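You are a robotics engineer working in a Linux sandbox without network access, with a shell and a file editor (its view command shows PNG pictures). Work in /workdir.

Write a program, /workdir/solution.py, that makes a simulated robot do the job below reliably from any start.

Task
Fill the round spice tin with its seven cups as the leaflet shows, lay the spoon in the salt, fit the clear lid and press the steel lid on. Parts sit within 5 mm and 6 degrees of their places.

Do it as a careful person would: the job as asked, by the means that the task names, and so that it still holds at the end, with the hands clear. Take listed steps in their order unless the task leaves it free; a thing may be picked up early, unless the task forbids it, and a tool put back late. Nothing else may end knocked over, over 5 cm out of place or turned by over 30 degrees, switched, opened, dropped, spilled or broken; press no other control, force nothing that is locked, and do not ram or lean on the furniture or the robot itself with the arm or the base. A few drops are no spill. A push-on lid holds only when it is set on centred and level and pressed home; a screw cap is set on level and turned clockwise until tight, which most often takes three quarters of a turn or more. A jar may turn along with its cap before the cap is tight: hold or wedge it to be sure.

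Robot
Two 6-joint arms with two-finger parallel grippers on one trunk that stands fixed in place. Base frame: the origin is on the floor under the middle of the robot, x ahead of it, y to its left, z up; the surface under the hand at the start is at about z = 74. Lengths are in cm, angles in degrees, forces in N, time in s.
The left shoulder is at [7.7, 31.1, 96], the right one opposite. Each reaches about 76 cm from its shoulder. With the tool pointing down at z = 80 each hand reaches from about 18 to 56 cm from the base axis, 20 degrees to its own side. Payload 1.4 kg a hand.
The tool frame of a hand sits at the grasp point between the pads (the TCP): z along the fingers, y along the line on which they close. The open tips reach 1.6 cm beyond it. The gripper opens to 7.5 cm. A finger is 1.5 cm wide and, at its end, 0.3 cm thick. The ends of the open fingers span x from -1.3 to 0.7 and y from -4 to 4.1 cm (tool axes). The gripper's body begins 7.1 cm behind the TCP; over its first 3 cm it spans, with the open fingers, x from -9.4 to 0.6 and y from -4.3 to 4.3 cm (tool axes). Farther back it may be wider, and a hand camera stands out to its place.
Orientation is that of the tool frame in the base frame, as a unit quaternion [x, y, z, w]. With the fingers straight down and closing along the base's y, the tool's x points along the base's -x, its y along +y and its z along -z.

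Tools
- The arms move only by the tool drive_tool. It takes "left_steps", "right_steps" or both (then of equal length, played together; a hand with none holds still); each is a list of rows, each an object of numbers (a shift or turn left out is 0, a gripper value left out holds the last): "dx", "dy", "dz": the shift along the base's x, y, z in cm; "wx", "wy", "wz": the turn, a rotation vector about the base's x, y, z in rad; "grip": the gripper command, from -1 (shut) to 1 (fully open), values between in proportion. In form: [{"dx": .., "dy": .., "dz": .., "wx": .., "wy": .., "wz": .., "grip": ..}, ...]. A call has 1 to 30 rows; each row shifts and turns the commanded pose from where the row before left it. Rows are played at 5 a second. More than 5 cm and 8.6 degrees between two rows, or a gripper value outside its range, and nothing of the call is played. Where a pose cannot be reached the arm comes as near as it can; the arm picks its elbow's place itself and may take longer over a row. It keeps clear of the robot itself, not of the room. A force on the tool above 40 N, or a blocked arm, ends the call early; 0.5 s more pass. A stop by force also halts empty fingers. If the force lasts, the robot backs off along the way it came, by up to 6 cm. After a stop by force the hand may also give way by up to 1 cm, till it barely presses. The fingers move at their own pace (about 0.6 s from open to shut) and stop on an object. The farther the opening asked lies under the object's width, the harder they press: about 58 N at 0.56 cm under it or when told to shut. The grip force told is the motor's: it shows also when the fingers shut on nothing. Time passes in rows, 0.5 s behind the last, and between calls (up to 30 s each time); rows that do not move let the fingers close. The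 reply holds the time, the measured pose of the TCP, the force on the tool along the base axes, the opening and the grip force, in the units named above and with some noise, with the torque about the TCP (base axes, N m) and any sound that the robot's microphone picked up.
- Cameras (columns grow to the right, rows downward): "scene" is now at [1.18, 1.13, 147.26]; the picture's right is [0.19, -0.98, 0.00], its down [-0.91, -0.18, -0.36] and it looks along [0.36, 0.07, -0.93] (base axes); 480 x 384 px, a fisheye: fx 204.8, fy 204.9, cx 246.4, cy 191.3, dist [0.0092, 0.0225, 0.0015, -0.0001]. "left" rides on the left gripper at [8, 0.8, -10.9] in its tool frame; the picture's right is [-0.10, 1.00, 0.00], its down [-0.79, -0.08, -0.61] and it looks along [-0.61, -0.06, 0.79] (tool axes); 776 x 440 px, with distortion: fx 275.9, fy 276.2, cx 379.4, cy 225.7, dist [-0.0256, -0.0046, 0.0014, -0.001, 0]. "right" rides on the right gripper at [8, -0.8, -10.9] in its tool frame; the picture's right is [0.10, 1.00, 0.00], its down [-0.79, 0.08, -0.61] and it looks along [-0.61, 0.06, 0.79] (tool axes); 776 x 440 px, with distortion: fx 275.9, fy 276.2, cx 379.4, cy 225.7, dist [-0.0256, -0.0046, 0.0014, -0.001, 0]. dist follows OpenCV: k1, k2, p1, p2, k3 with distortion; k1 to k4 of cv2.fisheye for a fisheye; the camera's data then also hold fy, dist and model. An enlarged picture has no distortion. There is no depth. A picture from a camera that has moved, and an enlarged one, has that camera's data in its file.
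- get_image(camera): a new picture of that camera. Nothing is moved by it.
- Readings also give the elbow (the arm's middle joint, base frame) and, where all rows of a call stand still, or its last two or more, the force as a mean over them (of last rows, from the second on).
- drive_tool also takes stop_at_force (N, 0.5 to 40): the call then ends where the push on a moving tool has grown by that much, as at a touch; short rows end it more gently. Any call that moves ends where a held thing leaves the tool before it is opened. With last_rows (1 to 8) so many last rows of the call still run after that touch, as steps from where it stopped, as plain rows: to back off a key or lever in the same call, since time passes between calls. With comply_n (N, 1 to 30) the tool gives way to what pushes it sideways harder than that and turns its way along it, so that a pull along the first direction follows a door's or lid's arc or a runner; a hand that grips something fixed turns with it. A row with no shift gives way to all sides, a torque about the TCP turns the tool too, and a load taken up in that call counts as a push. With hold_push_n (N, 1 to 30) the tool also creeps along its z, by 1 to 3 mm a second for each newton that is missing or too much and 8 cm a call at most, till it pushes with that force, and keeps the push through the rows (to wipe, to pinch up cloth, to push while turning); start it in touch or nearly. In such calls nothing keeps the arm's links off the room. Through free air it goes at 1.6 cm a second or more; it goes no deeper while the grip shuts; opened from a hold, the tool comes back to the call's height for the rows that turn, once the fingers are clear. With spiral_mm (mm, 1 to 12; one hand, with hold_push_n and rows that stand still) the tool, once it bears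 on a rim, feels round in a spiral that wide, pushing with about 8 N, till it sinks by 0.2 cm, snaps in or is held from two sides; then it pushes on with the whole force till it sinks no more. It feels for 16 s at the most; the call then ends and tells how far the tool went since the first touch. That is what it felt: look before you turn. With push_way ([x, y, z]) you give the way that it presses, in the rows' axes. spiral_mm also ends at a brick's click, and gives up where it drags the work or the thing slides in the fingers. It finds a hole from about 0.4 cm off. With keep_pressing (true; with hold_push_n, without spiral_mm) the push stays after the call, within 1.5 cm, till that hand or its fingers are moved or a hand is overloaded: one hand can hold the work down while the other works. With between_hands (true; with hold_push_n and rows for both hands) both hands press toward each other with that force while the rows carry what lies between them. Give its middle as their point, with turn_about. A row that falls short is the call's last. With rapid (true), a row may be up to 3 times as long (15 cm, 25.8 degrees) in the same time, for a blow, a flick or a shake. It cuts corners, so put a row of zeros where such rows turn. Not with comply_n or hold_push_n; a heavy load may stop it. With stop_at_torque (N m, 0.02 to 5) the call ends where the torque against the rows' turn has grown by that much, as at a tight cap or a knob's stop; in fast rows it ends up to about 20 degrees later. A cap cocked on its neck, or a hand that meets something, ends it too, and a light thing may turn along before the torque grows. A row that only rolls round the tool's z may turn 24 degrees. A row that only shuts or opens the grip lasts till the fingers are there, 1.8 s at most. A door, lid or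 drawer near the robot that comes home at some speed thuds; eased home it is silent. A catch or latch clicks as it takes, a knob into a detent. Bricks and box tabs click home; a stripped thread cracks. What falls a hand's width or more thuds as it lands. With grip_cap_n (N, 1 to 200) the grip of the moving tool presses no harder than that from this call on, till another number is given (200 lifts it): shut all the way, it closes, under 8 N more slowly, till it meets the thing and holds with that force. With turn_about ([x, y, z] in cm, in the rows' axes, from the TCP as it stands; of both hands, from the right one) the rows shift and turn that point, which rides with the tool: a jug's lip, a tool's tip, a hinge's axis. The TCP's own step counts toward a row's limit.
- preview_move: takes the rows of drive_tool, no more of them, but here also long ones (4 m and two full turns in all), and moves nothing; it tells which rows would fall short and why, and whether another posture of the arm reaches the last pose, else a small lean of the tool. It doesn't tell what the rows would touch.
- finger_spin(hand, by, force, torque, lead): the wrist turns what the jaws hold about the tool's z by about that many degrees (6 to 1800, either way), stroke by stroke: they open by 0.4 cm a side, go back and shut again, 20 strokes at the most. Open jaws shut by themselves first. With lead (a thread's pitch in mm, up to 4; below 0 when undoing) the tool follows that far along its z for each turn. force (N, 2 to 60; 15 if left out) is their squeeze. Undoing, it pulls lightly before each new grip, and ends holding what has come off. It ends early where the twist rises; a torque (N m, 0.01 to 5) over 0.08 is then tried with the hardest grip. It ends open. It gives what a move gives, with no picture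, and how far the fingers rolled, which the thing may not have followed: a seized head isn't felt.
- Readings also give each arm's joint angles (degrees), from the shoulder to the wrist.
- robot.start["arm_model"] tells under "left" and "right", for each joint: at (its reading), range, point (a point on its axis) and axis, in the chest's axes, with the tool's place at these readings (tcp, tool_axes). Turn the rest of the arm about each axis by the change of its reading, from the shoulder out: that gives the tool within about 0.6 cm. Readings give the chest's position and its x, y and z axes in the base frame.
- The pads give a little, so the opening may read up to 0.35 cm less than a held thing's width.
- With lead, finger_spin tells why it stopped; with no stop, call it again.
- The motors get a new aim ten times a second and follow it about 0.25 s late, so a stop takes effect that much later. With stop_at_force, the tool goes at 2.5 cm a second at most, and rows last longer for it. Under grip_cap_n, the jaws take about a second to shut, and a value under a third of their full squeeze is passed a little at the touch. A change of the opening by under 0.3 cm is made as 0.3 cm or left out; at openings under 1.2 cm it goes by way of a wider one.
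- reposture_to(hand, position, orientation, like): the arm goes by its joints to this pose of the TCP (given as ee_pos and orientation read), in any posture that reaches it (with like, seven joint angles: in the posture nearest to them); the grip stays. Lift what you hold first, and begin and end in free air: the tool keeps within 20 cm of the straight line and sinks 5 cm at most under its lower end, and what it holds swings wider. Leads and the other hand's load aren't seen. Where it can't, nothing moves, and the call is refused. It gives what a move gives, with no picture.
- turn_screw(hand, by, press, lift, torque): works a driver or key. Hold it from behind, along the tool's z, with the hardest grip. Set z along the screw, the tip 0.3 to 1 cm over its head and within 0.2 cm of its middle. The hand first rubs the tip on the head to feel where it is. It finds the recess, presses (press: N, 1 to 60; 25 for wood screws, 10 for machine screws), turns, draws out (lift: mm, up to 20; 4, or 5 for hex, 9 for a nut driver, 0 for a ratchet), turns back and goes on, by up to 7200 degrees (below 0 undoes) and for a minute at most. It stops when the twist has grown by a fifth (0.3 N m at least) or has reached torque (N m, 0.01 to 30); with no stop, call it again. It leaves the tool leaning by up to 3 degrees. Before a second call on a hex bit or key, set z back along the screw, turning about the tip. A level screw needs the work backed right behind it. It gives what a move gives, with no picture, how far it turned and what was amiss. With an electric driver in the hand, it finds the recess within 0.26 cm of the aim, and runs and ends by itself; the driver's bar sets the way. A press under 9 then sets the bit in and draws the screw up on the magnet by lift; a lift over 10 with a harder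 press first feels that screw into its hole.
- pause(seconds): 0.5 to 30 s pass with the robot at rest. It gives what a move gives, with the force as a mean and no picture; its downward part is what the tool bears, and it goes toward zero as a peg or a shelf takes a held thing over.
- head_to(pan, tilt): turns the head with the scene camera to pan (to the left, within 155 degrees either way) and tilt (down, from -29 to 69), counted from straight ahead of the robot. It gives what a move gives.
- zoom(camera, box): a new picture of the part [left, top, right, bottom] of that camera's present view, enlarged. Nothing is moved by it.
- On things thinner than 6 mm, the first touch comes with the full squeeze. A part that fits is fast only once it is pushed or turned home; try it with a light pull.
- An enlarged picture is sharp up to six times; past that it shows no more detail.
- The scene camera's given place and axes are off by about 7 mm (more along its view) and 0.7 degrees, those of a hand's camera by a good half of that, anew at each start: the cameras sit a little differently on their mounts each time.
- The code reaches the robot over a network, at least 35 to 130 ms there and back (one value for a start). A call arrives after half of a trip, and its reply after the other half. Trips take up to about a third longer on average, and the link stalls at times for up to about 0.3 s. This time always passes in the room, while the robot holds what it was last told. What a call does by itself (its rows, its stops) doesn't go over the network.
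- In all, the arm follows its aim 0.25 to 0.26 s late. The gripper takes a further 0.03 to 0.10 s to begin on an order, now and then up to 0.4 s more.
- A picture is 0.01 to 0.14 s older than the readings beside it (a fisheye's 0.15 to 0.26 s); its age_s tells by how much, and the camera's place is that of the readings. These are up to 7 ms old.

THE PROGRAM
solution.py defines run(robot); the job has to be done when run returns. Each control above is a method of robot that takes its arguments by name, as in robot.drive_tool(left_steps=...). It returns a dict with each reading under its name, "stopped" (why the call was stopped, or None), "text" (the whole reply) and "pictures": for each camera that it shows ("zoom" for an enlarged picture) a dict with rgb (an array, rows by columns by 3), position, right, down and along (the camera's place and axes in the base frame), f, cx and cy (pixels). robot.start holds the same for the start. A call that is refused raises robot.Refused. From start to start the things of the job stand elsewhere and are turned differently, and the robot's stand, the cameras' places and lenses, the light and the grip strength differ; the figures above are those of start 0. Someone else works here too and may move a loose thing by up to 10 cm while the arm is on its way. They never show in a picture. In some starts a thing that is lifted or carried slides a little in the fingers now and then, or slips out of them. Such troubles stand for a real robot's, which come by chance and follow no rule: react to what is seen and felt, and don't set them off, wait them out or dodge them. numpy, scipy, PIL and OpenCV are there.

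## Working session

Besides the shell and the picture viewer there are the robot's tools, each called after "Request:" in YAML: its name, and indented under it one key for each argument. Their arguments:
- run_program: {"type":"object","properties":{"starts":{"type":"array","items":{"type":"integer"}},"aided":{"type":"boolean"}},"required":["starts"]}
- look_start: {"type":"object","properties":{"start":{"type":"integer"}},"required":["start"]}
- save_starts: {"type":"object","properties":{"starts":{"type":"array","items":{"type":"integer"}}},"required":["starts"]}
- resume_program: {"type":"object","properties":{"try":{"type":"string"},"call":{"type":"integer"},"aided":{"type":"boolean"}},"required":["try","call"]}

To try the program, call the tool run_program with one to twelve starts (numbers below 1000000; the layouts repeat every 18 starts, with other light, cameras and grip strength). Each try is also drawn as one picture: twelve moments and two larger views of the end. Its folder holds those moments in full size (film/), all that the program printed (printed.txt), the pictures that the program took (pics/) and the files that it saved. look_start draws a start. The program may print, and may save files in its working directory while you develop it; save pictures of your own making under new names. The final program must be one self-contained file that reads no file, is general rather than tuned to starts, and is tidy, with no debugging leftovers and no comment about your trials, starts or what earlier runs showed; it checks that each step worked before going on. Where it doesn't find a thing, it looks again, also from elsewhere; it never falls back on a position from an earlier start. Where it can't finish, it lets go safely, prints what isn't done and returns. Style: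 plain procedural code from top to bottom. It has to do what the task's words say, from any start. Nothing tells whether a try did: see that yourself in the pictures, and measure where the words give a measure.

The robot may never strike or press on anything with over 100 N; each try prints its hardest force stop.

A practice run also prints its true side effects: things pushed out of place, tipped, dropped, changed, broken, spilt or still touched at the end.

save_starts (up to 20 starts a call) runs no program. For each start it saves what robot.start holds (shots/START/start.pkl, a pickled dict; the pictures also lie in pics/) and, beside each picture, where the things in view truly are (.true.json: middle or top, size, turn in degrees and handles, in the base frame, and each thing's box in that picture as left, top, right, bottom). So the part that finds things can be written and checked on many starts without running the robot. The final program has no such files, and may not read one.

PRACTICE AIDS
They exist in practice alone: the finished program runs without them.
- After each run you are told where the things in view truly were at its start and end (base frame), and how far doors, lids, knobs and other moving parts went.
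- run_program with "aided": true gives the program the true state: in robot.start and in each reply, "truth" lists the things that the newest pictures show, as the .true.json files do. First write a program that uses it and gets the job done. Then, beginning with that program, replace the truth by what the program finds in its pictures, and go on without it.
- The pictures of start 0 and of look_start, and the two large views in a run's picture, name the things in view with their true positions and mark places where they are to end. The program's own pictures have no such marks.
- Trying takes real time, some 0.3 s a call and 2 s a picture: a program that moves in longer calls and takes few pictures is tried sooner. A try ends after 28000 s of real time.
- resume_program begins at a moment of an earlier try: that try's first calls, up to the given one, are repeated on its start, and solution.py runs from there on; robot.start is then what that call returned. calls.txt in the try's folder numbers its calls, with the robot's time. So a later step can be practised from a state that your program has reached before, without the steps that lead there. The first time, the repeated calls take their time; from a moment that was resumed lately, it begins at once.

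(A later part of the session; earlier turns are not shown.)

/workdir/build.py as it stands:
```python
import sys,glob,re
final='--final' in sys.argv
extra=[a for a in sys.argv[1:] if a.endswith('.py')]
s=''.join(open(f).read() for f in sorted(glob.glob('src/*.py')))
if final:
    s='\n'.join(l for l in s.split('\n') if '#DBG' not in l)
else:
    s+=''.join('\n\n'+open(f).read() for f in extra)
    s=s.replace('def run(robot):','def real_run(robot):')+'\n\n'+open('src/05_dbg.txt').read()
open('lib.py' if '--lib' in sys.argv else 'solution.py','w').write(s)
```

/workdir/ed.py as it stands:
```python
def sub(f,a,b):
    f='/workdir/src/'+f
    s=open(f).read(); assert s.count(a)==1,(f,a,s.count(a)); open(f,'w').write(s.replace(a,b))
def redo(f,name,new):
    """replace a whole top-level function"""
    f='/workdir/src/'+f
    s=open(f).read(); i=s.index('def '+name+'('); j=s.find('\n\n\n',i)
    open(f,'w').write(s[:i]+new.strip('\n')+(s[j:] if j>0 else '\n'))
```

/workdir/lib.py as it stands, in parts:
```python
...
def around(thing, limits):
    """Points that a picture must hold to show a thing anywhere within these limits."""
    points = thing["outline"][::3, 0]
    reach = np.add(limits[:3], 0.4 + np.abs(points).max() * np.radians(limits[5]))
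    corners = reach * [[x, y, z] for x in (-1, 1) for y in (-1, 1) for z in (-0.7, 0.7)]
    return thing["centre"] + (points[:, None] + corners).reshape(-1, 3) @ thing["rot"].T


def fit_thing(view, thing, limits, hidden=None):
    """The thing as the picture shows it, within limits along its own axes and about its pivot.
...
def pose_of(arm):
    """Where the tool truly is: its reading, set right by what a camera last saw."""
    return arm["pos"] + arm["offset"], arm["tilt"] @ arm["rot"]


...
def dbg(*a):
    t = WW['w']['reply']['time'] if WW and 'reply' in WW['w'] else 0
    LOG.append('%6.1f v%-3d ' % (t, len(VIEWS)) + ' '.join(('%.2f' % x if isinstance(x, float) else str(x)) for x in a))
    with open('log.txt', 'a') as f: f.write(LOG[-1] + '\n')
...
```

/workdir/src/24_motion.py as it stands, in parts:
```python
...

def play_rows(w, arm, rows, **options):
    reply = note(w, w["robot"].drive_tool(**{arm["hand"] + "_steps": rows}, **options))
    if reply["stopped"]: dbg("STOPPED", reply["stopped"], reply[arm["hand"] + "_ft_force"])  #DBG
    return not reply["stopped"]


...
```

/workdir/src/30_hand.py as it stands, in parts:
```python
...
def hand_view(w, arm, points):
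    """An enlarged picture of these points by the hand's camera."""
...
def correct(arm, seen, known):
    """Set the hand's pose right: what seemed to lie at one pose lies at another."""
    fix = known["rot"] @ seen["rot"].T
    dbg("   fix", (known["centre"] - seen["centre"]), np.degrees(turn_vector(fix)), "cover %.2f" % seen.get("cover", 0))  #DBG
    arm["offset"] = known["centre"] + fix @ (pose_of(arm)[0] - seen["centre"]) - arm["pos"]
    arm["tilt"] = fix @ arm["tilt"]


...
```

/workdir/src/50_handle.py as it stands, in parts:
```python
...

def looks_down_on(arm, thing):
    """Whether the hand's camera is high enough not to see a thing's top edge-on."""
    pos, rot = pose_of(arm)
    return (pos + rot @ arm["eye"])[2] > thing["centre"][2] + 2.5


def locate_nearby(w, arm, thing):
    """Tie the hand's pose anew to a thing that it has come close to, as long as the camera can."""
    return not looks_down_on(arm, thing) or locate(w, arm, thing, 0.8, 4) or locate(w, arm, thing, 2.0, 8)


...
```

```bash
cd /workdir && awk '$1<=680' runs/045_start90023/log.txt | grep -E "====|NOT SEEN| fix |reach|STOPPED|held|stage|gap 0" | sed -E 's/ +/ /g' | cut -c1-170 | head -48; grep -c "NOT SEEN" runs/045_start90023/log.txt; grep " reach " runs/045_start90023/log.txt | awk '{print $4}' | sort -n | tail -3
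```

```text
 482.0 v1 ==== cumin cup left pitch 50 yaw 0 w 5.4 [-0.24 0. 1.02] room 0.60 [66. 15.99 78.4 ] -15 -> [ 36.19 -14.4 78. ] -55 STOP
 507.0 v3 fix [-1.23 0.67 -1.15] [ 1.89 3.58 -0.31] cover 0.96
 509.1 v3 reach 0.01 30.60
 512.5 v4 NOT SEEN 0.24 [0.06 0.07 0.27] 4.59
 512.5 v5 NOT SEEN 0.42 [ 1.59 -0.47 1.31] -0.06
 527.9 v6 ==== cumin cup left pitch 55 yaw 0 w 5.4 [-0.29 0. 1.08] room 0.17 [74. 14.85 78. ] -15 -> [ 36.21 -14.42 78. ] -55 STOP
 543.1 v8 fix [-1.08 0.61 -1.78] [1.39 4.29 0. ] cover 0.95
 545.4 v8 reach 0.01 16.47
 548.8 v9 fix [ 0.17 -0.08 0. ] [-0.2 -0.11 -0. ] cover 0.93
 548.8 v9 reach 0.01 17.25
 548.8 v9 stage 3.50 0.13 est [74.11 14.81 81.41]
 551.2 v9 reach 0.01 17.25
 551.2 v9 stage 1.60 0.07 est [73.93 14.83 79.57]
 557.6 v9 gap 0 5.33 16.10 [2.4, 0.0, 0.9]
 564.2 v10 held [-0.3 0.07 0.14] [-0.07 0.14 -0. ] cover 0.51 5.33
 564.2 v11 held [-0.36 0.17 0.2 ] [-0.42 0.66 0. ] cover 0.54 5.33
 598.0 v12 ==== cumin cup right pitch 30 yaw 0 w 5.4 [0. 0. 0.82] room 0.33 [ 36.92 -13.37 78. ] 30 -> [ 53.41 -18.39 78.6 ] -70 TIN
 610.5 v14 fix [-1.16 -0.36 -0.02] [ 0.61 1.08 -0. ] cover 1.00
 612.7 v14 reach 0.01 41.49
 617.5 v15 fix [-0.02 0.05 0.02] [0.02 0.01 0. ] cover 1.00
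 617.5 v15 reach 0.01 41.47
 617.5 v15 stage 3.50 0.12 est [ 36.97 -13.45 81.33]
 620.0 v16 fix [-0.03 0.06 0.02] [-0.03 -0.07 -0. ] cover 1.00
 620.0 v16 reach 0.01 41.52
 620.0 v16 stage 1.60 0.23 est [ 36.79 -13.51 79.29]
 622.3 v17 fix [-0.04 -0.01 -0.04] [-0.02 0.03 0. ] cover 1.00
 622.3 v17 reach 0.01 41.59
 622.3 v17 stage 1.60 0.09 est [ 37. -13.4 79.71]
 628.9 v17 gap 0 5.33 16.30 [-0.3, -0.7, 0.2]
 635.8 v18 held [-0.11 0.03 -0.06] [-0.04 -0.24 0. ] cover 1.00 5.33
 640.9 v19 fix [-0.2 0.02 -0.04] [ 0.73 0.44 -0.7 ] cover 0.82
 640.9 v20 held [ 0.01 0. -0. ] [ 0.08 0.08 -0. ] cover 0.92 5.33
 640.9 v20 reach 0.01 25.05
 644.6 v21 fix [-0.07 -0.21 0.02] [0.3 0.06 0.25] cover 0.85
 644.6 v22 held [ 0. -0. -0.] [0. 0.02 0. ] cover 0.97 5.33
 644.6 v22 reach 0.01 23.83
 644.6 v22 stage 7.40 0.18 est [ 53.49 -18.51 85.93]
 647.5 v23 fix [-0.03 0.02 -0.02] [-0.06 -0.14 -0.14] cover 0.85
 647.5 v24 held [-0. -0. 0.] [-0.07 -0.01 -0. ] cover 0.95 5.33
 647.5 v24 reach 0.01 23.65
 647.5 v24 stage 4.70 0.22 est [ 53.26 -18.45 82.62]
 650.0 v25 fix [-0.02 0.06 -0.02] [ 0.04 -0.02 0.14] cover 0.85
 650.0 v26 held [ 0. 0. -0.] [ 0.04 -0.01 -0. ] cover 0.96 5.33
 650.0 v26 reach 0.01 23.39
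 650.0 v26 stage 4.70 0.08 est [ 53.35 -18.38 82.86]
 654.0 v27 fix [ 0.01 0.03 -0.02] [ 0.06 0.12 -0.15] cover 0.75
 654.0 v27 reach 0.01 23.78
 654.0 v27 stage 1.70 0.26 est [ 53.22 -18.45 79.58]
2
0.01
0.01
0.01
```

```bash
cd /workdir && grep -n "STOPPED" src/*.py && python3 - <<'E'
from ed import *
s=open('src/24_motion.py').read()
i=s.index('def play_rows'); print(s[i:i+520])
E
```

```text
src/24_motion.py:25:    if reply["stopped"]: dbg("STOPPED", reply["stopped"], reply[arm["hand"] + "_ft_force"])  #DBG
def play_rows(w, arm, rows, **options):
    reply = note(w, w["robot"].drive_tool(**{arm["hand"] + "_steps": rows}, **options))
    if reply["stopped"]: dbg("STOPPED", reply["stopped"], reply[arm["hand"] + "_ft_force"])  #DBG
    return not reply["stopped"]


def pose_of(arm):
    """Where the tool truly is: its reading, set right by what a camera last saw."""
    return arm["pos"] + arm["offset"], arm["tilt"] @ arm["rot"]


def as_read(arm, pos, rot):
    return pos - arm["offset"], arm["tilt"].T @ rot


def usual
```

Request:
run_program:
  starts: [90030,90031,90032,90033,90034,90035,90036,90037,90038,90039,90040,90041]

```text
start 90030: the program ran to its end; ended at 1241 s after 937 calls; force stops 0; side effects: none; picture: runs/046_start90030/film.png
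truly, at the start (base frame, cm): round spice tin middle [37.9, -24.8, 77.4], turned -89.0 degrees; salt cup middle [35.0, -2.5, 76.8], turned -90.0 degrees; turmeric cup middle [27.9, 5.0, 76.8], turned 104.0 degrees; chilli cup middle [44.0, 15.5, 76.8], turned -90.0 degrees; fennel cup middle [44.0, -2.5, 76.8], turned -90.0 degrees; mustard cup middle [27.4, 16.0, 76.8], turned -94.0 degrees; coriander cup middle [35.9, 22.4, 76.4], turned -13.0 degrees; cumin cup middle [48.7, 7.0, 76.8], turned -34.0 degrees; little spice spoon middle [21.7, -8.1, 74.5], turned 162.0 degrees; clear inner lid middle [36.4, -68.9, 75.5], turned -113.0 degrees; spice tin lid middle [42.0, -46.5, 76.1], turned 90.0 degrees; square beech board middle [35.0, 6.5, 74.4], turned -90.0 degrees; grey drying mat middle [37.2, -55.0, 74.2], turned -90.0 degrees; spice tin leaflet middle [69.3, -25.3, 87.3], turned -83.0 degrees
truly, at the end (base frame, cm): round spice tin middle [37.9, -24.8, 77.4], turned -89.0 degrees; salt cup middle [38.0, -24.8, 76.3], turned -125.0 degrees; turmeric cup middle [43.8, -24.8, 76.3], turned 15.0 degrees; chilli cup middle [41.0, -19.7, 76.3], turned -100.0 degrees; fennel cup middle [35.0, -19.9, 76.3], turned -140.0 degrees; mustard cup middle [32.2, -24.9, 76.3], turned -154.0 degrees; coriander cup middle [35.3, -29.7, 76.3], turned -44.0 degrees; cumin cup middle [40.9, -29.7, 76.3], turned -147.0 degrees; little spice spoon middle [38.0, -24.7, 76.9], turned -90.0 degrees; clear inner lid middle [38.1, -24.8, 79.3], turned -128.0 degrees; spice tin lid middle [37.9, -24.8, 81.4], turned 119.0 degrees; grey drying mat middle [37.2, -55.0, 74.2], turned -90.0 degrees
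Done.

start 90031: the program ran to its end; ended at 1720 s after 1395 calls; force stops 0; side effects: none; picture: runs/046_start90031/film.png
truly, at the start (base frame, cm): round spice tin middle [53.5, -12.0, 77.4], turned -90.0 degrees; salt cup middle [57.2, 10.1, 76.8], turned -67.0 degrees; turmeric cup middle [45.0, 15.7, 76.8], turned -110.0 degrees; chilli cup middle [58.7, 21.1, 76.8], turned 94.0 degrees; fennel cup middle [66.6, 14.2, 76.3], turned -4.0 degrees; mustard cup middle [38.7, 24.7, 76.8], turned 64.0 degrees; coriander cup middle [49.5, 32.6, 76.4], turned 10.0 degrees; cumin cup middle [69.8, 24.5, 76.0], turned -133.0 degrees; little spice spoon middle [41.0, 2.3, 74.8], turned 41.0 degrees; clear inner lid middle [41.5, -59.7, 75.5], turned -74.0 degrees; spice tin lid middle [54.0, -32.4, 76.1], turned -91.0 degrees; grey drying mat middle [52.2, -43.2, 74.2], turned -92.0 degrees
truly, at the end (base frame, cm): round spice tin middle [53.6, -12.0, 77.4], turned -90.0 degrees; salt cup middle [53.5, -12.1, 76.3], turned -107.0 degrees; turmeric cup middle [59.4, -12.1, 76.3], turned -171.0 degrees; mustard cup middle [47.9, -12.0, 76.3], turned -12.0 degrees; coriander cup middle [50.6, -17.0, 76.3], turned -14.0 degrees; little spice spoon middle [53.5, -12.3, 76.9], turned -90.0 degrees; spice tin lid middle [53.6, -12.0, 81.4], turned -66.0 degrees
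Done.

start 90032: the program ran to its end; ended at 1240 s after 986 calls; force stops 0; side effects: none; picture: runs/046_start90032/film.png
truly, at the start (base frame, cm): round spice tin middle [48.5, -12.0, 77.4], turned -90.0 degrees; salt cup middle [45.0, 7.5, 76.8], turned -90.0 degrees; turmeric cup middle [44.0, 14.9, 76.8], turned -15.0 degrees; chilli cup middle [64.4, 12.3, 76.0], turned 76.0 degrees; fennel cup middle [54.0, 7.5, 76.8], turned -90.0 degrees; mustard cup middle [38.4, 31.2, 76.7], turned 94.0 degrees; coriander cup middle [48.0, 27.4, 76.8], turned -22.0 degrees; cumin cup middle [61.2, 26.1, 76.4], turned -12.0 degrees; little spice spoon middle [34.7, 0.2, 74.4], turned -91.0 degrees; clear inner lid middle [38.6, -61.5, 75.5], turned -74.0 degrees; spice tin lid middle [36.8, -36.4, 76.1], turned 37.0 degrees; square beech board middle [45.0, 16.5, 74.4], turned -90.0 degrees
truly, at the end (base frame, cm): round spice tin middle [48.5, -12.0, 77.4], turned -90.0 degrees; salt cup middle [48.4, -12.0, 76.3], turned -86.0 degrees; turmeric cup middle [54.3, -12.0, 76.3], turned -84.0 degrees; chilli cup middle [51.4, -7.0, 76.3], turned 71.0 degrees; fennel cup middle [45.6, -7.1, 76.3], turned -26.0 degrees; mustard cup middle [42.8, -12.1, 76.3], turned -7.0 degrees; coriander cup middle [45.8, -17.0, 76.3], turned -48.0 degrees; cumin cup middle [51.4, -17.0, 76.3], turned 147.0 degrees; little spice spoon middle [48.4, -12.1, 76.9], turned -89.0 degrees; clear inner lid middle [48.6, -12.0, 79.3], turned -13.0 degrees; spice tin lid middle [48.5, -12.0, 81.4], turned 77.0 degrees; grey drying mat middle [46.9, -44.2, 74.2], turned -90.0 degrees
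Done.

start 90033: the program ran to its end; ended at 1401 s after 1103 calls; force stops 0; side effects: none; picture: runs/046_start90033/film.png
truly, at the start (base frame, cm): round spice tin middle [50.5, -8.3, 77.4], turned -94.0 degrees; salt cup middle [46.1, 10.5, 76.8], turned 111.0 degrees; turmeric cup middle [44.2, 24.3, 76.8], turned -60.0 degrees; chilli cup middle [59.0, 30.5, 76.8], turned -90.0 degrees; fennel cup middle [59.0, 12.5, 76.8], turned -90.0 degrees; mustard cup middle [38.3, 33.8, 76.8], turned 51.0 degrees; coriander cup middle [50.6, 34.2, 76.8], turned 77.0 degrees; cumin cup middle [67.2, 21.3, 76.0], turned 179.0 degrees; little spice spoon middle [35.6, 11.6, 74.8], turned -64.0 degrees; clear inner lid middle [50.3, -55.6, 75.5], turned -148.0 degrees; spice tin lid middle [56.3, -30.9, 76.1], turned 88.0 degrees; grey drying mat middle [51.2, -39.2, 74.2], turned -92.0 degrees; square beech board middle [50.0, 21.5, 74.4], turned -90.0 degrees
truly, at the end (base frame, cm): round spice tin middle [50.5, -8.2, 77.4], turned -94.0 degrees; salt cup middle [50.7, -8.2, 76.3], turned 91.0 degrees; turmeric cup middle [56.3, -8.3, 76.3], turned -102.0 degrees; fennel cup middle [47.7, -3.3, 76.3], turned -31.0 degrees; mustard cup middle [44.8, -8.2, 76.3], turned 46.0 degrees; coriander cup middle [47.7, -13.0, 76.3], turned 101.0 degrees; little spice spoon middle [50.6, -8.2, 76.9], turned -90.0 degrees; clear inner lid middle [50.5, -8.2, 79.3], turned -89.0 degrees; spice tin lid middle [50.5, -8.2, 81.4], turned 113.0 degrees; grey drying mat middle [51.2, -39.2, 74.2], turned -92.0 degrees
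Done.

start 90034: the program ran to its end; ended at 985 s after 829 calls; force stops 0; side effects: none; picture: runs/046_start90034/film.png
truly, at the start (base frame, cm): round spice tin middle [43.5, -2.0, 77.4], turned -90.0 degrees; salt cup middle [40.0, 17.5, 76.8], turned -90.0 degrees; turmeric cup middle [31.0, 26.5, 76.8], turned -90.0 degrees; chilli cup middle [58.2, 33.4, 76.0], turned -98.0 degrees; fennel cup middle [49.0, 17.5, 76.8], turned -90.0 degrees; mustard cup middle [52.0, 42.1, 76.5], turned 122.0 degrees; coriander cup middle [41.5, 25.6, 76.8], turned 87.0 degrees; cumin cup middle [56.7, 24.4, 76.0], turned -158.0 degrees; little spice spoon middle [34.1, 14.2, 75.2], turned 76.0 degrees; clear inner lid middle [34.2, -47.6, 75.5], turned 66.0 degrees; spice tin lid middle [44.5, -24.3, 76.1], turned 88.0 degrees; square beech board middle [40.0, 26.5, 74.4], turned -90.0 degrees; grey drying mat middle [39.4, -32.6, 74.2], turned -92.0 degrees
truly, at the end (base frame, cm): round spice tin middle [43.5, -2.0, 77.4], turned -90.0 degrees; salt cup middle [43.6, -2.0, 76.3], turned -90.0 degrees; turmeric cup middle [49.2, -2.0, 76.3], turned -162.0 degrees; chilli cup middle [46.4, 3.0, 76.3], turned -55.0 degrees; fennel cup middle [40.6, 2.7, 76.3], turned -136.0 degrees; mustard cup middle [37.8, -2.1, 76.3], turned 109.0 degrees; coriander cup middle [40.7, -6.9, 76.3], turned -28.0 degrees; cumin cup middle [46.5, -6.9, 76.3], turned 135.0 degrees; little spice spoon middle [43.5, -2.2, 76.9], turned -90.0 degrees; clear inner lid middle [43.5, -2.1, 79.3], turned 151.0 degrees; spice tin lid middle [43.5, -2.0, 81.4], turned 93.0 degrees; grey drying mat middle [39.4, -32.6, 74.2], turned -92.0 degrees; square beech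 board middle [40.0, 26.5, 74.4], turned -90.0 degrees
Done.

start 90035: the program ran to its end; ended at 1281 s after 994 calls; force stops 0; side effects: none; picture: runs/046_start90035/film.png
truly, at the start (base frame, cm): round spice tin middle [48.5, -17.0, 77.4], turned -90.0 degrees; salt cup middle [45.1, 5.3, 76.8], turned -92.0 degrees; turmeric cup middle [36.0, 19.9, 76.8], turned -125.0 degrees; chilli cup middle [62.3, 12.6, 76.0], turned -126.0 degrees; fennel cup middle [54.1, 5.1, 76.8], turned -92.0 degrees; mustard cup middle [38.8, 28.2, 76.8], turned -53.0 degrees; coriander cup middle [46.2, 15.5, 76.8], turned -70.0 degrees; cumin cup middle [54.3, 14.1, 76.8], turned -92.0 degrees; little spice spoon middle [31.3, 2.4, 75.2], turned -124.0 degrees; clear inner lid middle [43.5, -64.2, 75.5], turned 134.0 degrees; spice tin lid middle [46.0, -37.8, 76.1], turned 175.0 degrees; grey drying mat middle [47.7, -46.8, 74.2], turned -88.0 degrees; square beech board middle [45.3, 14.3, 74.4], turned -92.0 degrees
truly, at the end (base frame, cm): round spice tin middle [48.5, -17.0, 77.4], turned -90.0 degrees; salt cup middle [48.4, -17.0, 76.3], turned -117.0 degrees; turmeric cup middle [54.0, -17.1, 76.3], turned 147.0 degrees; fennel cup middle [45.6, -11.9, 76.3], turned -26.0 degrees; mustard cup middle [42.7, -17.0, 76.3], turned -130.0 degrees; coriander cup middle [45.7, -21.8, 76.3], turned -85.0 degrees; cumin cup middle [51.3, -22.1, 76.3], turned 70.0 degrees; little spice spoon middle [48.3, -17.1, 76.9], turned -90.0 degrees; spice tin lid middle [48.5, -17.0, 81.4], turned -156.0 degrees; grey drying mat middle [47.7, -46.8, 74.2], turned -88.0 degrees
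Done.

start 90036: the program ran to its end; ended at 1281 s after 1057 calls; force stops 0; side effects: none; picture: runs/046_start90036/film.png
truly, at the start (base frame, cm): round spice tin middle [43.5, -12.0, 77.4], turned -90.0 degrees; salt cup middle [27.2, 22.9, 76.8], turned -97.0 degrees; turmeric cup middle [37.8, 16.3, 76.8], turned 177.0 degrees; chilli cup middle [59.4, 26.2, 76.0], turned -12.0 degrees; fennel cup middle [49.0, 7.5, 76.8], turned -90.0 degrees; mustard cup middle [27.6, 31.8, 76.5], turned 11.0 degrees; coriander cup middle [49.8, 27.8, 76.8], turned -106.0 degrees; cumin cup middle [51.0, 17.7, 76.8], turned 158.0 degrees; little spice spoon middle [27.7, 3.9, 75.2], turned 149.0 degrees; clear inner lid middle [34.7, -56.6, 75.5], turned 24.0 degrees; spice tin lid middle [46.3, -33.1, 76.1], turned 89.0 degrees; square beech board middle [40.0, 16.5, 74.4], turned -90.0 degrees; grey drying mat middle [41.4, -41.5, 74.2], turned -91.0 degrees; spice tin leaflet middle [72.5, -15.3, 87.3], turned -88.0 degrees
truly, at the end (base frame, cm): round spice tin middle [43.5, -12.0, 77.4], turned -90.0 degrees; salt cup middle [43.3, -12.0, 76.3], turned -52.0 degrees; turmeric cup middle [49.3, -12.2, 76.3], turned 104.0 degrees; fennel cup middle [40.7, -7.0, 76.3], turned -14.0 degrees; mustard cup middle [37.9, -11.9, 76.3], turned -54.0 degrees; coriander cup middle [40.6, -16.9, 76.3], turned -156.0 degrees; cumin cup middle [46.3, -17.1, 76.3], turned -56.0 degrees; little spice spoon middle [43.3, -11.9, 76.9], turned -94.0 degrees; clear inner lid middle [43.4, -12.0, 79.3], turned -6.0 degrees; spice tin lid middle [43.5, -12.0, 81.4], turned -156.0 degrees; grey drying mat middle [41.4, -41.5, 74.2], turned -91.0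 degrees
Done.

start 90037: the program ran to its end; ended at 624 s after 499 calls; force stops 0; side effects: none; picture: runs/046_start90037/film.png
truly, at the start (base frame, cm): round spice tin middle [49.1, -12.8, 77.4], turned -84.0 degrees; salt cup middle [34.3, 18.3, 76.5], turned -48.0 degrees; turmeric cup middle [47.7, 31.9, 76.5], turned 2.0 degrees; chilli cup middle [66.3, 16.6, 76.4], turned -93.0 degrees; fennel cup middle [59.0, 7.5, 76.8], turned -90.0 degrees; mustard cup middle [57.6, 28.3, 76.8], turned -31.0 degrees; coriander cup middle [50.7, 19.7, 76.8], turned 88.0 degrees; cumin cup middle [59.0, 16.5, 76.8], turned -90.0 degrees; little spice spoon middle [40.2, 5.7, 75.2], turned -105.0 degrees; clear inner lid middle [47.0, -58.9, 75.5], turned -140.0 degrees; spice tin lid middle [53.7, -33.9, 76.1], turned -179.0 degrees; grey drying mat middle [52.9, -44.2, 74.2], turned -92.0 degrees
truly, at the end (base frame, cm): round spice tin middle [49.1, -12.8, 77.4], turned -84.0 degrees; salt cup middle [49.2, -12.8, 76.3], turned -87.0 degrees; turmeric cup middle [47.7, 31.9, 76.5], turned 2.0 degrees; chilli cup middle [66.3, 16.6, 76.4], turned -93.0 degrees; fennel cup middle [46.2, -7.7, 76.3], turned -155.0 degrees; mustard cup middle [57.6, 28.3, 76.8], turned -30.0 degrees; coriander cup middle [50.7, 19.7, 76.8], turned 88.0 degrees; cumin cup middle [59.0, 16.5, 76.8], turned -90.0 degrees; little spice spoon middle [40.2, 5.7, 75.2], turned -105.0 degrees; clear inner lid middle [47.0, -58.9, 75.5], turned -140.0 degrees; spice tin lid middle [53.7, -33.9, 76.1], turned -179.0 degrees
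Not done: the cups in the tin, the spoon in the salt, the clear lid fitted, the steel lid pressed on

start 90038: the program ran to its end; ended at 1280 s after 1042 calls; force stops 0; side effects: none; picture: runs/046_start90038/film.png
truly, at the start (base frame, cm): round spice tin middle [53.5, -2.0, 77.4], turned -90.0 degrees; salt cup middle [50.0, 17.5, 76.8], turned -90.0 degrees; turmeric cup middle [41.0, 26.5, 76.8], turned -90.0 degrees; chilli cup middle [59.0, 35.5, 76.8], turned -90.0 degrees; fennel cup middle [59.0, 17.5, 76.8], turned -90.0 degrees; mustard cup middle [52.9, 43.3, 76.0], turned -12.0 degrees; coriander cup middle [41.3, 40.3, 76.8], turned -9.0 degrees; cumin cup middle [63.4, 27.3, 76.8], turned -18.0 degrees; little spice spoon middle [39.7, 12.4, 75.0], turned 157.0 degrees; clear inner lid middle [39.8, -49.3, 75.5], turned 8.0 degrees; spice tin lid middle [54.7, -24.9, 76.1], turned 91.0 degrees; square beech board middle [50.0, 26.5, 74.4], turned -90.0 degrees; grey drying mat middle [50.1, -33.4, 74.2], turned -89.0 degrees
truly, at the end (base frame, cm): round spice tin middle [53.6, -1.9, 77.4], turned -90.0 degrees; salt cup middle [53.8, -1.9, 76.3], turned -109.0 degrees; turmeric cup middle [59.5, -1.9, 76.3], turned -113.0 degrees; chilli cup middle [56.6, 3.0, 76.3], turned -135.0 degrees; mustard cup middle [47.9, -1.9, 76.3], turned -116.0 degrees; coriander cup middle [50.8, -6.8, 76.3], turned -53.0 degrees; little spice spoon middle [53.8, -1.8, 76.9], turned -90.0 degrees; spice tin lid middle [53.6, -1.9, 81.4], turned 115.0 degrees
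Done.

start 90039: the program ran to its end; ended at 964 s after 790 calls; force stops 0; side effects: none; picture: runs/046_start90039/film.png
truly, at the start (base frame, cm): round spice tin middle [43.5, -2.0, 77.4], turned -90.0 degrees; salt cup middle [40.0, 17.5, 76.8], turned -90.0 degrees; turmeric cup middle [29.5, 27.7, 76.8], turned 2.0 degrees; chilli cup middle [58.4, 36.9, 76.0], turned -141.0 degrees; fennel cup middle [49.0, 17.5, 76.8], turned -90.0 degrees; mustard cup middle [37.0, 41.7, 76.5], turned 172.0 degrees; coriander cup middle [27.6, 42.9, 76.4], turned -69.0 degrees; cumin cup middle [58.4, 24.2, 76.0], turned 138.0 degrees; little spice spoon middle [34.4, 17.5, 75.2], turned -90.0 degrees; clear inner lid middle [37.0, -45.9, 75.5], turned 67.0 degrees; spice tin lid middle [42.9, -24.3, 76.1], turned 86.0 degrees; grey drying mat middle [37.6, -32.5, 74.2], turned -94.0 degrees; square beech board middle [40.0, 26.5, 74.4], turned -90.0 degrees
truly, at the end (base frame, cm): round spice tin middle [43.5, -2.0, 77.4], turned -90.0 degrees; salt cup middle [43.5, -1.9, 76.3], turned -110.0 degrees; turmeric cup middle [49.3, -2.0, 76.3], turned -85.0 degrees; chilli cup middle [46.4, 3.1, 76.3], turned -92.0 degrees; fennel cup middle [40.6, 3.0, 76.3], turned -134.0 degrees; mustard cup middle [37.8, -2.0, 76.3], turned 154.0 degrees; coriander cup middle [40.5, -6.9, 76.3], turned 71.0 degrees; cumin cup middle [46.5, -6.9, 76.3], turned 73.0 degrees; little spice spoon middle [43.4, -2.0, 76.9], turned -90.0 degrees; clear inner lid middle [43.6, -1.9, 79.3], turned 82.0 degrees; spice tin lid middle [43.5, -2.0, 81.4], turned 101.0 degrees; grey drying mat middle [37.6, -32.5, 74.2], turned -94.0 degrees; square beech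 board middle [40.0, 26.5, 74.4], turned -90.0 degrees
Done.

start 90040: the program ran to its end; ended at 1133 s after 912 calls; force stops 0; side effects: none; picture: runs/046_start90040/film.png
truly, at the start (base frame, cm): round spice tin middle [43.5, -7.0, 77.4], turned -90.0 degrees; salt cup middle [25.2, 21.7, 76.6], turned 74.0 degrees; turmeric cup middle [49.9, 37.2, 76.5], turned -21.0 degrees; chilli cup middle [56.2, 28.6, 76.4], turned -114.0 degrees; fennel cup middle [49.0, 12.5, 76.8], turned -90.0 degrees; mustard cup middle [30.2, 32.1, 76.8], turned -147.0 degrees; coriander cup middle [38.8, 21.2, 76.8], turned 44.0 degrees; cumin cup middle [57.4, 14.9, 76.0], turned -79.0 degrees; little spice spoon middle [30.2, 6.4, 75.0], turned -117.0 degrees; clear inner lid middle [30.8, -51.6, 75.5], turned 17.0 degrees; spice tin lid middle [44.8, -28.9, 76.1], turned 94.0 degrees; grey drying mat middle [40.7, -37.7, 74.2], turned -86.0 degrees; square beech board middle [40.0, 21.5, 74.4], turned -90.0 degrees; spice tin leaflet middle [73.7, -8.1, 87.3], turned -90.0 degrees
truly, at the end (base frame, cm): round spice tin middle [43.5, -7.0, 77.4], turned -90.0 degrees; salt cup middle [43.6, -7.1, 76.3], turned -37.0 degrees; turmeric cup middle [49.2, -7.0, 76.3], turned -49.0 degrees; fennel cup middle [40.6, -2.1, 76.3], turned -101.0 degrees; mustard cup middle [37.8, -7.0, 76.3], turned 165.0 degrees; coriander cup middle [40.7, -11.9, 76.3], turned -3.0 degrees; cumin cup middle [46.6, -12.0, 76.3], turned -139.0 degrees; little spice spoon middle [43.5, -7.3, 76.9], turned -88.0 degrees; spice tin lid middle [43.5, -7.0, 81.4], turned 120.0 degrees; grey drying mat middle [40.7, -37.7, 74.2], turned -86.0 degrees
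Done.

start 90041: the program ran to its end; ended at 1507 s after 1187 calls; force stops 0; side effects: none; picture: runs/046_start90041/film.png
truly, at the start (base frame, cm): round spice tin middle [51.3, -13.3, 77.4], turned -85.0 degrees; salt cup middle [39.3, 0.8, 76.5], turned 168.0 degrees; turmeric cup middle [38.3, 19.4, 76.8], turned 0.0 degrees; chilli cup middle [65.1, 26.8, 76.6], turned -36.0 degrees; fennel cup middle [59.0, 7.5, 76.8], turned -90.0 degrees; mustard cup middle [39.8, 29.1, 76.8], turned 52.0 degrees; coriander cup middle [49.7, 20.9, 76.8], turned 39.0 degrees; cumin cup middle [66.2, 16.0, 76.4], turned 127.0 degrees; little spice spoon middle [50.5, 9.7, 75.2], turned -30.0 degrees; clear inner lid middle [52.4, -57.7, 75.5], turned -178.0 degrees; spice tin lid middle [57.1, -37.8, 76.1], turned 81.0 degrees; square beech board middle [50.0, 16.5, 74.4], turned -90.0 degrees
truly, at the end (base frame, cm): round spice tin middle [51.4, -13.2, 77.4], turned -85.0 degrees; salt cup middle [51.5, -13.1, 76.3], turned 143.0 degrees; turmeric cup middle [57.1, -13.3, 76.3], turned -68.0 degrees; chilli cup middle [54.2, -8.2, 76.3], turned -39.0 degrees; mustard cup middle [45.8, -13.4, 76.3], turned -3.0 degrees; little spice spoon middle [51.5, -13.3, 76.9], turned -89.0 degrees; clear inner lid middle [51.3, -13.3, 79.3], turned -112.0 degrees; spice tin lid middle [51.4, -13.2, 81.4], turned 111.0 degrees; grey drying mat middle [51.0, -45.4, 74.2], turned -99.0 degrees
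Done.
```

```bash
cd /workdir && awk '$1>=230 && $1<=420' runs/046_start90037/log.txt | grep -E "====|NOT SEEN| fix |reach|STOPPED|held|stage|gap 0|fingers" | sed -E 's/ +/ /g' | cut -c1-170 | head -36; echo; grep -E "====|NOT SEEN|STOPPED|FALLB" runs/046_start90031/log.txt | sed -E 's/ +/ /g' | cut -c1-150; grep -c "NOT SEEN" runs/046_*/log.txt | tr '\n' ' '
```

```text
 236.7 v39 ==== chilli cup left pitch 55 yaw 0 w 5.4 [-0.64 0. 1.08] room 0.53 [67.03 16.4 78.4 ] 10 -> [50.31 6.74 78.8 ] -25 STOP
 249.9 v40 fingers left [-0.08 -0.18 0.29] [0.59]
 249.9 v41 fix [ 0.3 -0.34 0.66] [-1.39 -1.93 0.27] cover 0.99
 252.0 v41 reach 0.01 20.22
 256.9 v42 fix [-0.15 -0.12 -0.06] [ 0.13 -0.18 -0.03] cover 0.98
 256.9 v42 reach 0.01 19.18
 256.9 v42 stage 3.50 0.26 est [66.85 16.28 81.53]
 259.0 v43 NOT SEEN 0.86 [ 0.04 -0. 0. ] 1.14
 259.0 v44 NOT SEEN 0.76 [ 0.09 0. -0.03] 1.17
 277.4 v45 ==== chilli cup left pitch 55 yaw 0 w 5.4 [-0.99 0. 1.08] room 0.17 [67.09 16.42 78.4 ] 10 -> [50.34 6.73 78.8 ] -25 STOP
 290.2 v46 fingers left [-0.08 -0.18 0.29] [0.59]
 290.2 v47 fix [ 0.39 -0.27 0.63] [-1.47 -1.97 0.29] cover 0.98
 292.3 v47 reach 0.01 21.71
 296.9 v48 fix [-0.17 -0.23 -0.07] [ 0.15 -0.13 -0.03] cover 0.98
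 296.9 v48 reach 0.01 20.87
 296.9 v48 stage 3.50 0.44 est [66.76 16.33 81.2 ]
 298.1 v49 fix [0.02 0.04 0.02] [ 0.03 0.04 -0.01] cover 0.95
 298.1 v49 reach 0.01 21.04
 298.1 v49 stage 3.50 0.18 est [67.01 16.45 81.51]
 300.4 v50 NOT SEEN 0.77 [ 0.04 -0.11 0. ] 0.67
 300.4 v51 NOT SEEN 0.58 [-0.03 -0.13 -0.17] -0.38
 318.8 v52 ==== fennel cup right pitch 10 yaw 0 w 4.0 [-0.05 0. 0.91] room 0.60 [46.98 -7.97 78.3 ] -55 -> [46.73 -8.07 78.3 ] -55 TIN
 330.1 v53 fix [-0.22 -0.14 0.11] [-0.52 1.99 -2.37] cover 0.80
 330.1 v54 fingers right [-0.02 -0.49 0. ] [0.45]
 335.2 v54 reach 0.00 37.18
 340.1 v55 fix [-0.01 -0.11 -0.03] [-0.31 -0.15 0.02] cover 0.70
 340.1 v55 reach 0.00 37.05
 340.1 v55 stage 4.40 0.15 est [46.86 -8.02 82.47]
 342.3 v56 fix [ 0.03 -0.07 -0.05] [-0.03 0.01 0.02] cover 0.72
 342.3 v56 reach 0.00 36.96
 342.3 v56 stage 4.40 0.12 est [46.95 -8.08 82.61]
 345.8 v57 fix [-0.01 0.03 0.04] [-0.03 -0.1 0.1 ] cover 0.62
 345.8 v57 reach 0.00 36.86
 345.8 v57 stage 1.70 0.15 est [46.86 -7.98 79.77]
 347.9 v58 fix [-0.03 0.01 -0.01] [ 0.04 0.08 -0.11] cover 0.62
 347.9 v58 reach 0.00 36.95

 9.9 v1 ==== salt cup left pitch 45 yaw 0 w 5.4 [-0.19 0. 0.96] room 0.60 [56.79 10.31 78.8 ] 0 -> [ 53.36 -11.87 78.6 ] -40 TIN
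 99.2 v14 ==== fennel cup left pitch 50 yaw 0 w 5.4 [-0.94 0. 1.02] room 0.60 [66.35 14.37 78.4 ] -15 -> [36.54 -6.5 78. ] -50 STOP
 170.5 v21 ==== fennel cup right pitch 35 yaw 0 w 5.4 [-0.77 0. 0.86] room 0.55 [37.9 -5.85 78. ] 35 -> [50.47 -6.9 78.6 ] 105 TIN
 254.8 v40 ==== chilli cup left pitch 25 yaw 0 w 5.4 [0.07 0. 0.78] room 0.60 [58.16 21.28 78.8 ] -10 -> [49.52 7.07 78.8 ] -30 STOP
 314.5 v46 ==== chilli cup right pitch 35 yaw 0 w 5.4 [-0.07 0. 0.86] room 0.42 [49.78 7.68 78.8 ] 40 -> [56.16 -6.89 78.6 ] 50 TIN
 397.0 v67 ==== chilli cup right pitch 30 yaw 0 w 4.0 [0.08 0. 0.99] room 0.60 [55.84 -6.91 78.3 ] 45 -> [56.14 -6.87 78.3 ] 45 TIN
 464.5 v76 ==== chilli cup right pitch 30 yaw 0 w 4.0 [0.08 0. 0.99] room 0.60 [55.76 -7. 78.3 ] 40 -> [56.12 -6.87 78.3 ] 40 TIN
 532.2 v86 ==== fennel cup right pitch 15 yaw 0 w 4.0 [-0.02 0. 0.92] room 0.29 [49.9 -6.91 78.3 ] -50 -> [50.38 -6.85 78.3 ] -50 TIN
 588.6 v93 ==== turmeric cup right pitch 35 yaw 0 w 5.4 [-0.07 0. 0.86] room 0.45 [44.49 15.85 78.8 ] 50 -> [ 58.95 -11.82 78.6 ] -10 TIN
 664.7 v108 ==== cumin cup left pitch 45 yaw 0 w 5.4 [-0.19 0. 0.96] room 0.60 [69.18 24.55 78. ] -5 -> [54.21 7.05 78.8 ] -25 STOP
 728.5 v114 ==== cumin cup right pitch 40 yaw 0 w 5.4 [-0.13 0. 0.91] room 0.27 [55.29 7.32 78.8 ] 35 -> [ 56.13 -16.8 79.4 ] -60 TIN
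 804.5 v128 ==== cumin cup right pitch 35 yaw 0 w 4.0 [0.11 0. 1.03] room 0.48 [ 56.63 -17.01 78.3 ] -45 -> [ 56.44 -16.8 78.3 ] -45 TIN
 867.2 v134 ==== coriander cup left pitch 25 yaw 0 w 5.4 [0.07 0. 0.78] room 0.60 [49.16 33.34 78.4 ] 5 -> [ 36.87 -14.4 78. ] -55 STOP
 929.4 v139 ==== coriander cup right pitch 5 yaw 0 w 5.4 [-0.33 0. 0.7 ] room 0.39 [ 38.48 -13.37 78. ] 25 -> [ 50.64 -16.87 78.6 ] 60 TIN
1012.3 v155 ==== mustard cup left pitch 20 yaw 0 w 5.4 [0.14 0. 0.75] room 0.60 [38.44 25.02 78.8 ] -10 -> [ 36.82 -10.38 78. ] -50 STOP
1077.0 v160 ==== mustard cup right pitch 20 yaw 0 w 5.4 [0.14 0. 0.75] room 0.44 [38.01 -9.07 78. ] 35 -> [ 47.81 -11.82 79.4 ] -5 TIN
1179.6 v177 ==== little spice spoon left pitch 15 yaw -180 w 0.8 [-2.13 0. 1.67] room 0.36 [39.85 1.67 75.05] 41 -> [ 36.8 -10.41 74.9 ] -180 STOP
1287.6 v183 ==== little spice spoon right pitch 15 yaw -180 w 0.8 [-2.13 0. 1.67] room 0.15 [38.03 -9.37 74.85] 180 -> [ 53.48 -10.89 77.35] -90 TIN
1396.5 v199 ==== clear inner lid right pitch 20 yaw 0 w 2.0 [0.21 0. 2.16] room 0.60 [ 41.17 -59.65 75.92] -40 -> [ 53.55 -11.83 78.7 ] 25 TIN
1496.8 v218 FALLBACK
1523.3 v220 ==== clear inner lid right pitch 20 yaw 0 w 2.0 [0.21 0. 2.16] room 0.60 [ 41.11 -59.3 75.86] -40 -> [ 53.53 -11.82 78.7 ] 30 TIN
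1637.7 v241 ==== spice tin lid right pitch 20 yaw 0 w 2.0 [0.22 0. 2.21] room 0.60 [ 53.87 -32.42 75.73] -5 -> [ 53.27 -11.82 81.25] 20 TIN
runs/046_start90030/log.txt:2 runs/046_start90031/log.txt:0 runs/046_start90032/log.txt:0 runs/046_start90033/log.txt:0 runs/046_start90034/log.txt:0 runs/046_start90035/log.txt:0 runs/046_start90036/log.txt:0 runs/046_start90037/log.txt:16 runs/046_start90038/log.txt:2 runs/046_start90039/log.txt:0 runs/046_start90040/log.txt:0 runs/046_start90041/log.txt:2 
```

```bash
cd /workdir && python3 - <<'E'
from ed import *
s=open('src/50_handle.py').read(); i=s.index('def looks_down_on'); j=s.index('def locate_nearby'); open('src/50_handle.py','w').write(s[:i]+s[j:])
sub('50_handle.py','''    return not looks_down_on(arm, thing) or''','''    return camera_over(arm, thing) < 2.5 or''')
sub('50_handle.py','''as long as the camera can."""''','''as long as the camera looks down on it."""''')
redo('30_hand.py','locate','''
def camera_over(arm, thing):
    """How high the hand's camera is over the plane of a thing's top."""
    pos, rot = pose_of(arm)
    return (pos + rot @ arm["eye"] - thing["centre"]) @ thing["rot"][:, 2]


def locate(w, arm, thing, reach, tilt):
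    """Tie the hand's pose to a thing whose place is known. Tells whether the thing was seen; an outline
    that is fitted edge-on doesn't count, since any straight edge bears it out."""
    limits = np.r_[reach, reach, 0.7 * reach + 0.1, tilt * thing["turns"]]
    seen = fit_thing(hand_view(w, arm, around(thing, limits)), thing, limits)
    if seen["cover"] <= thing["least"] or camera_over(arm, seen) < 0.8:
        dbg("NOT SEEN", seen["cover"], seen["centre"] - thing["centre"], camera_over(arm, seen))  #DBG
        return False
    correct(arm, seen, thing)
    return True
''')
E
grep -n "looks_down_on" src/*; python3 build.py --lib && python3 build.py; awk '$1>=1418 && $1<=1524' runs/046_start90031/log.txt | grep -vE "reach| cups |standing" | sed -E 's/ +/ /g' | cut -c1-130 | head -70; grep -B3 "NOT SEEN" runs/046_start900{30,38,41}/log.txt -h | grep -E "NOT SEEN" | cut -c1-100
```

```text
1418.8 v202 creep [ 0.25 -0.21 0.33] [ 0.6 0.1 -0.3]
1419.7 v202 creep [0.09 0.07 0.13] [-1.6 1.1 0.8]
1422.5 v202 gap 0 2.05 40.40 [-2.5, 0.9, 0.0]
1423.4 v202 creep [ 0.04 -0.08 0.37] [-0.1 0.2 -2.2]
1424.4 v202 creep [0.16 0.01 0.07] [ 1. 0.1 -2. ]
1425.3 v202 creep [ 0. -0.04 0.04] [-0.1 -0.1 -1.2]
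1426.5 v202 creep [ 0.03 -0.04 -0.11] [ 0.4 0. -2.5]
1427.7 v202 creep [ 0.04 -0.02 -0.02] [ 0.1 0.1 -2.2]
1428.8 v202 creep [-0.1 -0.01 -0.01] [ 0.6 -0.5 -1.8]
1428.8 v203 held [ 0.06 -0.01 0. ] [-0.25 -0.13 0. ] cover 0.85 2.05
1434.8 v204 fix [-0.13 -0.02 0.1 ] [-0.04 0.77 -0.09] cover 0.75
1434.8 v205 held [ 0. -0. 0.02] [-0.07 -0.23 0. ] cover 0.84 2.05
1434.8 v205 room now 0.60 short 0.15 20.00
1436.4 v205 go 1 [0.09 0.33 0.22] 0.35
1437.5 v205 creep [-0.03 -0.1 0.05] [ 0. -0.1 -0.8]
1437.5 v206 fix [-0.01 -0.07 -0.07] [-0.08 0.05 -0.13] cover 0.76
1437.5 v207 held [-0. 0. -0.01] [0. 0.09 0. ] cover 0.85 2.05
1437.5 v207 stage 6.50 0.11 est [ 53.62 -11.76 85.12]
1437.5 v207 go 0 [-0.06 -0.08 0. ] 0.10
1439.2 v207 creep [-0.14 -0.02 -0.11] [-2.1 -0.7 -0.4]
1440.4 v207 creep [ 0.16 -0. 0.39] [ 2.2 0. -0.7]
1441.3 v207 creep [-0.13 0.06 -0.07] [-1. -0.1 -0.3]
1441.3 v208 fix [-0.04 0.08 -0. ] [ 0.15 -0.1 0.16] cover 0.72
1441.3 v208 stage 3.30 0.10 est [ 53.63 -11.75 82.1 ]
1442.6 v208 creep [0.01 0.03 0.22] [-2.4 -0.7 -0.9]
1443.6 v208 creep [-0.18 0.05 -0.04] [-1.5 0.3 -1.2]
1444.5 v208 creep [-0.13 -0.12 -0.28] [3.4 2. 0.9]
1445.6 v208 creep [-0.06 -0.06 -0.32] [3.7 1. 1.1]
1446.5 v208 creep [-0.09 0.02 -0.38] [-2.6 0.5 3.4]
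1447.5 v208 creep [-0.01 -0.16 -0.76] [-5.7 -3.2 6.3]
1447.5 v208 HELD UP 1.24
1447.5 v208 down [0.01 0.17 1.23] est [ 53.57 -11.65 80.08]
1448.6 v208 creep [-0.02 0.05 0.55] [-2.4 -1.7 0.5]
1449.8 v208 creep [0.24 0.14 0.77] [-2.1 -0.6 -1.1]
1450.9 v208 creep [0.07 0.02 0.7 ] [-0.2 -0.7 -2.2]
1452.1 v208 creep [-0.2 0.04 -0.25] [ 9. 3.1 -1.3]
1453.0 v208 creep [-0.14 0. -0.21] [2.4 0.8 0.3]
1454.0 v208 creep [0.18 0.1 0.18] [ 0.4 0.1 -1.9]
1454.9 v208 creep [-0.09 -0.03 -0.29] [-1.7 0.5 -0.9]
1455.9 v208 creep [-0.08 0.07 -0.4 ] [-3.2 -1. -3.9]
1459.7 v209 TIN AGAIN [-0.04 0. 0. ]
1465.5 v210 fix [-0.05 0.02 0.1 ] [-0.01 0.27 0.06] cover 0.74
1465.5 v211 held [-0.1 0. 0.03] [ -0.32 -10.21 -0. ] cover 0.89 2.05
1465.5 v211 room now -0.02 short 0.15 -70.00
1470.0 v211 go 1 [0.09 0.18 0.55] 0.30
1470.9 v211 creep [-0.33 -0.03 -0.96] [-2.6 -0.3 0.3]
1470.9 v212 fix [ 0.06 0.16 -0.18] [-0.45 -1.31 -0.09] cover 0.65
1470.9 v213 held [ 0. 0. -0.01] [ 0.13 -0.05 0. ] cover 0.83 2.05
1470.9 v213 stage 6.50 0.47 est [ 53.86 -11.66 86.02]
1473.3 v213 go 2 [ 0.14 -0.05 0.19] 0.17
1473.3 v214 fix [ 0.01 -0.03 -0.03] [-0.03 0.13 -0.09] cover 0.67
1473.3 v215 held [-0. -0. -0.01] [0.07 0.02 0. ] cover 0.92 2.05
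1473.3 v215 stage 6.50 0.10 est [ 53.45 -11.87 85.02]
1473.3 v215 go 0 [0.05 0.05 0. ] 0.07
1474.9 v215 creep [-0.14 -0.33 -0.86] [-1.1 0.2 -1.7]
1476.0 v215 creep [-0.1 0.08 -0.09] [ 9.5 3.4 -0.4]
1477.2 v215 creep [ 0.23 -0.11 0.33] [ 1.6 0.4 -2. ]
1477.2 v216 fix [ 0.08 -0.26 -0.02] [ 0.35 0.11 -0.24] cover 0.63
1477.2 v216 stage 3.30 0.28 est [ 53.44 -12.07 81.69]
1482.5 v216 go 4 [-0.05 0.17 0.05] 0.18
1482.5 v217 fix [-0.08 0.23 0.05] [-0.09 -0.15 0.31] cover 0.64
1482.5 v217 stage 3.30 0.07 est [ 53.59 -11.84 82.06]
1483.9 v217 creep [-0.07 0.04 -0.18] [4.9 2.9 0.7]
1484.8 v217 creep [ 0.01 -0.04 0.04] [2.1 1.2 0. ]
1485.8 v217 creep [ 0.03 -0.08 -0.36] [-3.8 -1.5 0.9]
1486.8 v217 creep [-0.04 0.07 -0.72] [9.4 4.1 2.8]
1486.8 v217 HELD UP 2.10
1486.8 v217 down [ 0.07 -0.07 2.1 ] est [ 53.6 -11.9 80.95]
1487.7 v217 creep [0.03 0.01 0.66] [-2.5 -1. 0.4]
1488.9 v217 creep [0.02 0.02 0.53] [ 2.2 1. -1.1]
 641.8 v108 NOT SEEN 0.06 [-0.08  0.07  0.11] 13.87
 641.8 v109 NOT SEEN 0.12 [ 1.92 -0.38  0.64] 13.17
 127.8 v23  NOT SEEN 0.10 [-0.82 -0.6  -0.6 ] 11.65
 127.8 v24  NOT SEEN 0.11 [-1.36 -0.52 -0.4 ] 11.43
 880.1 v147 NOT SEEN 0.09 [-0.26 -0.39  0.03] 14.43
 880.1 v148 NOT SEEN 0.10 [-0.24 -0.6  -0.14] 14.55
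```

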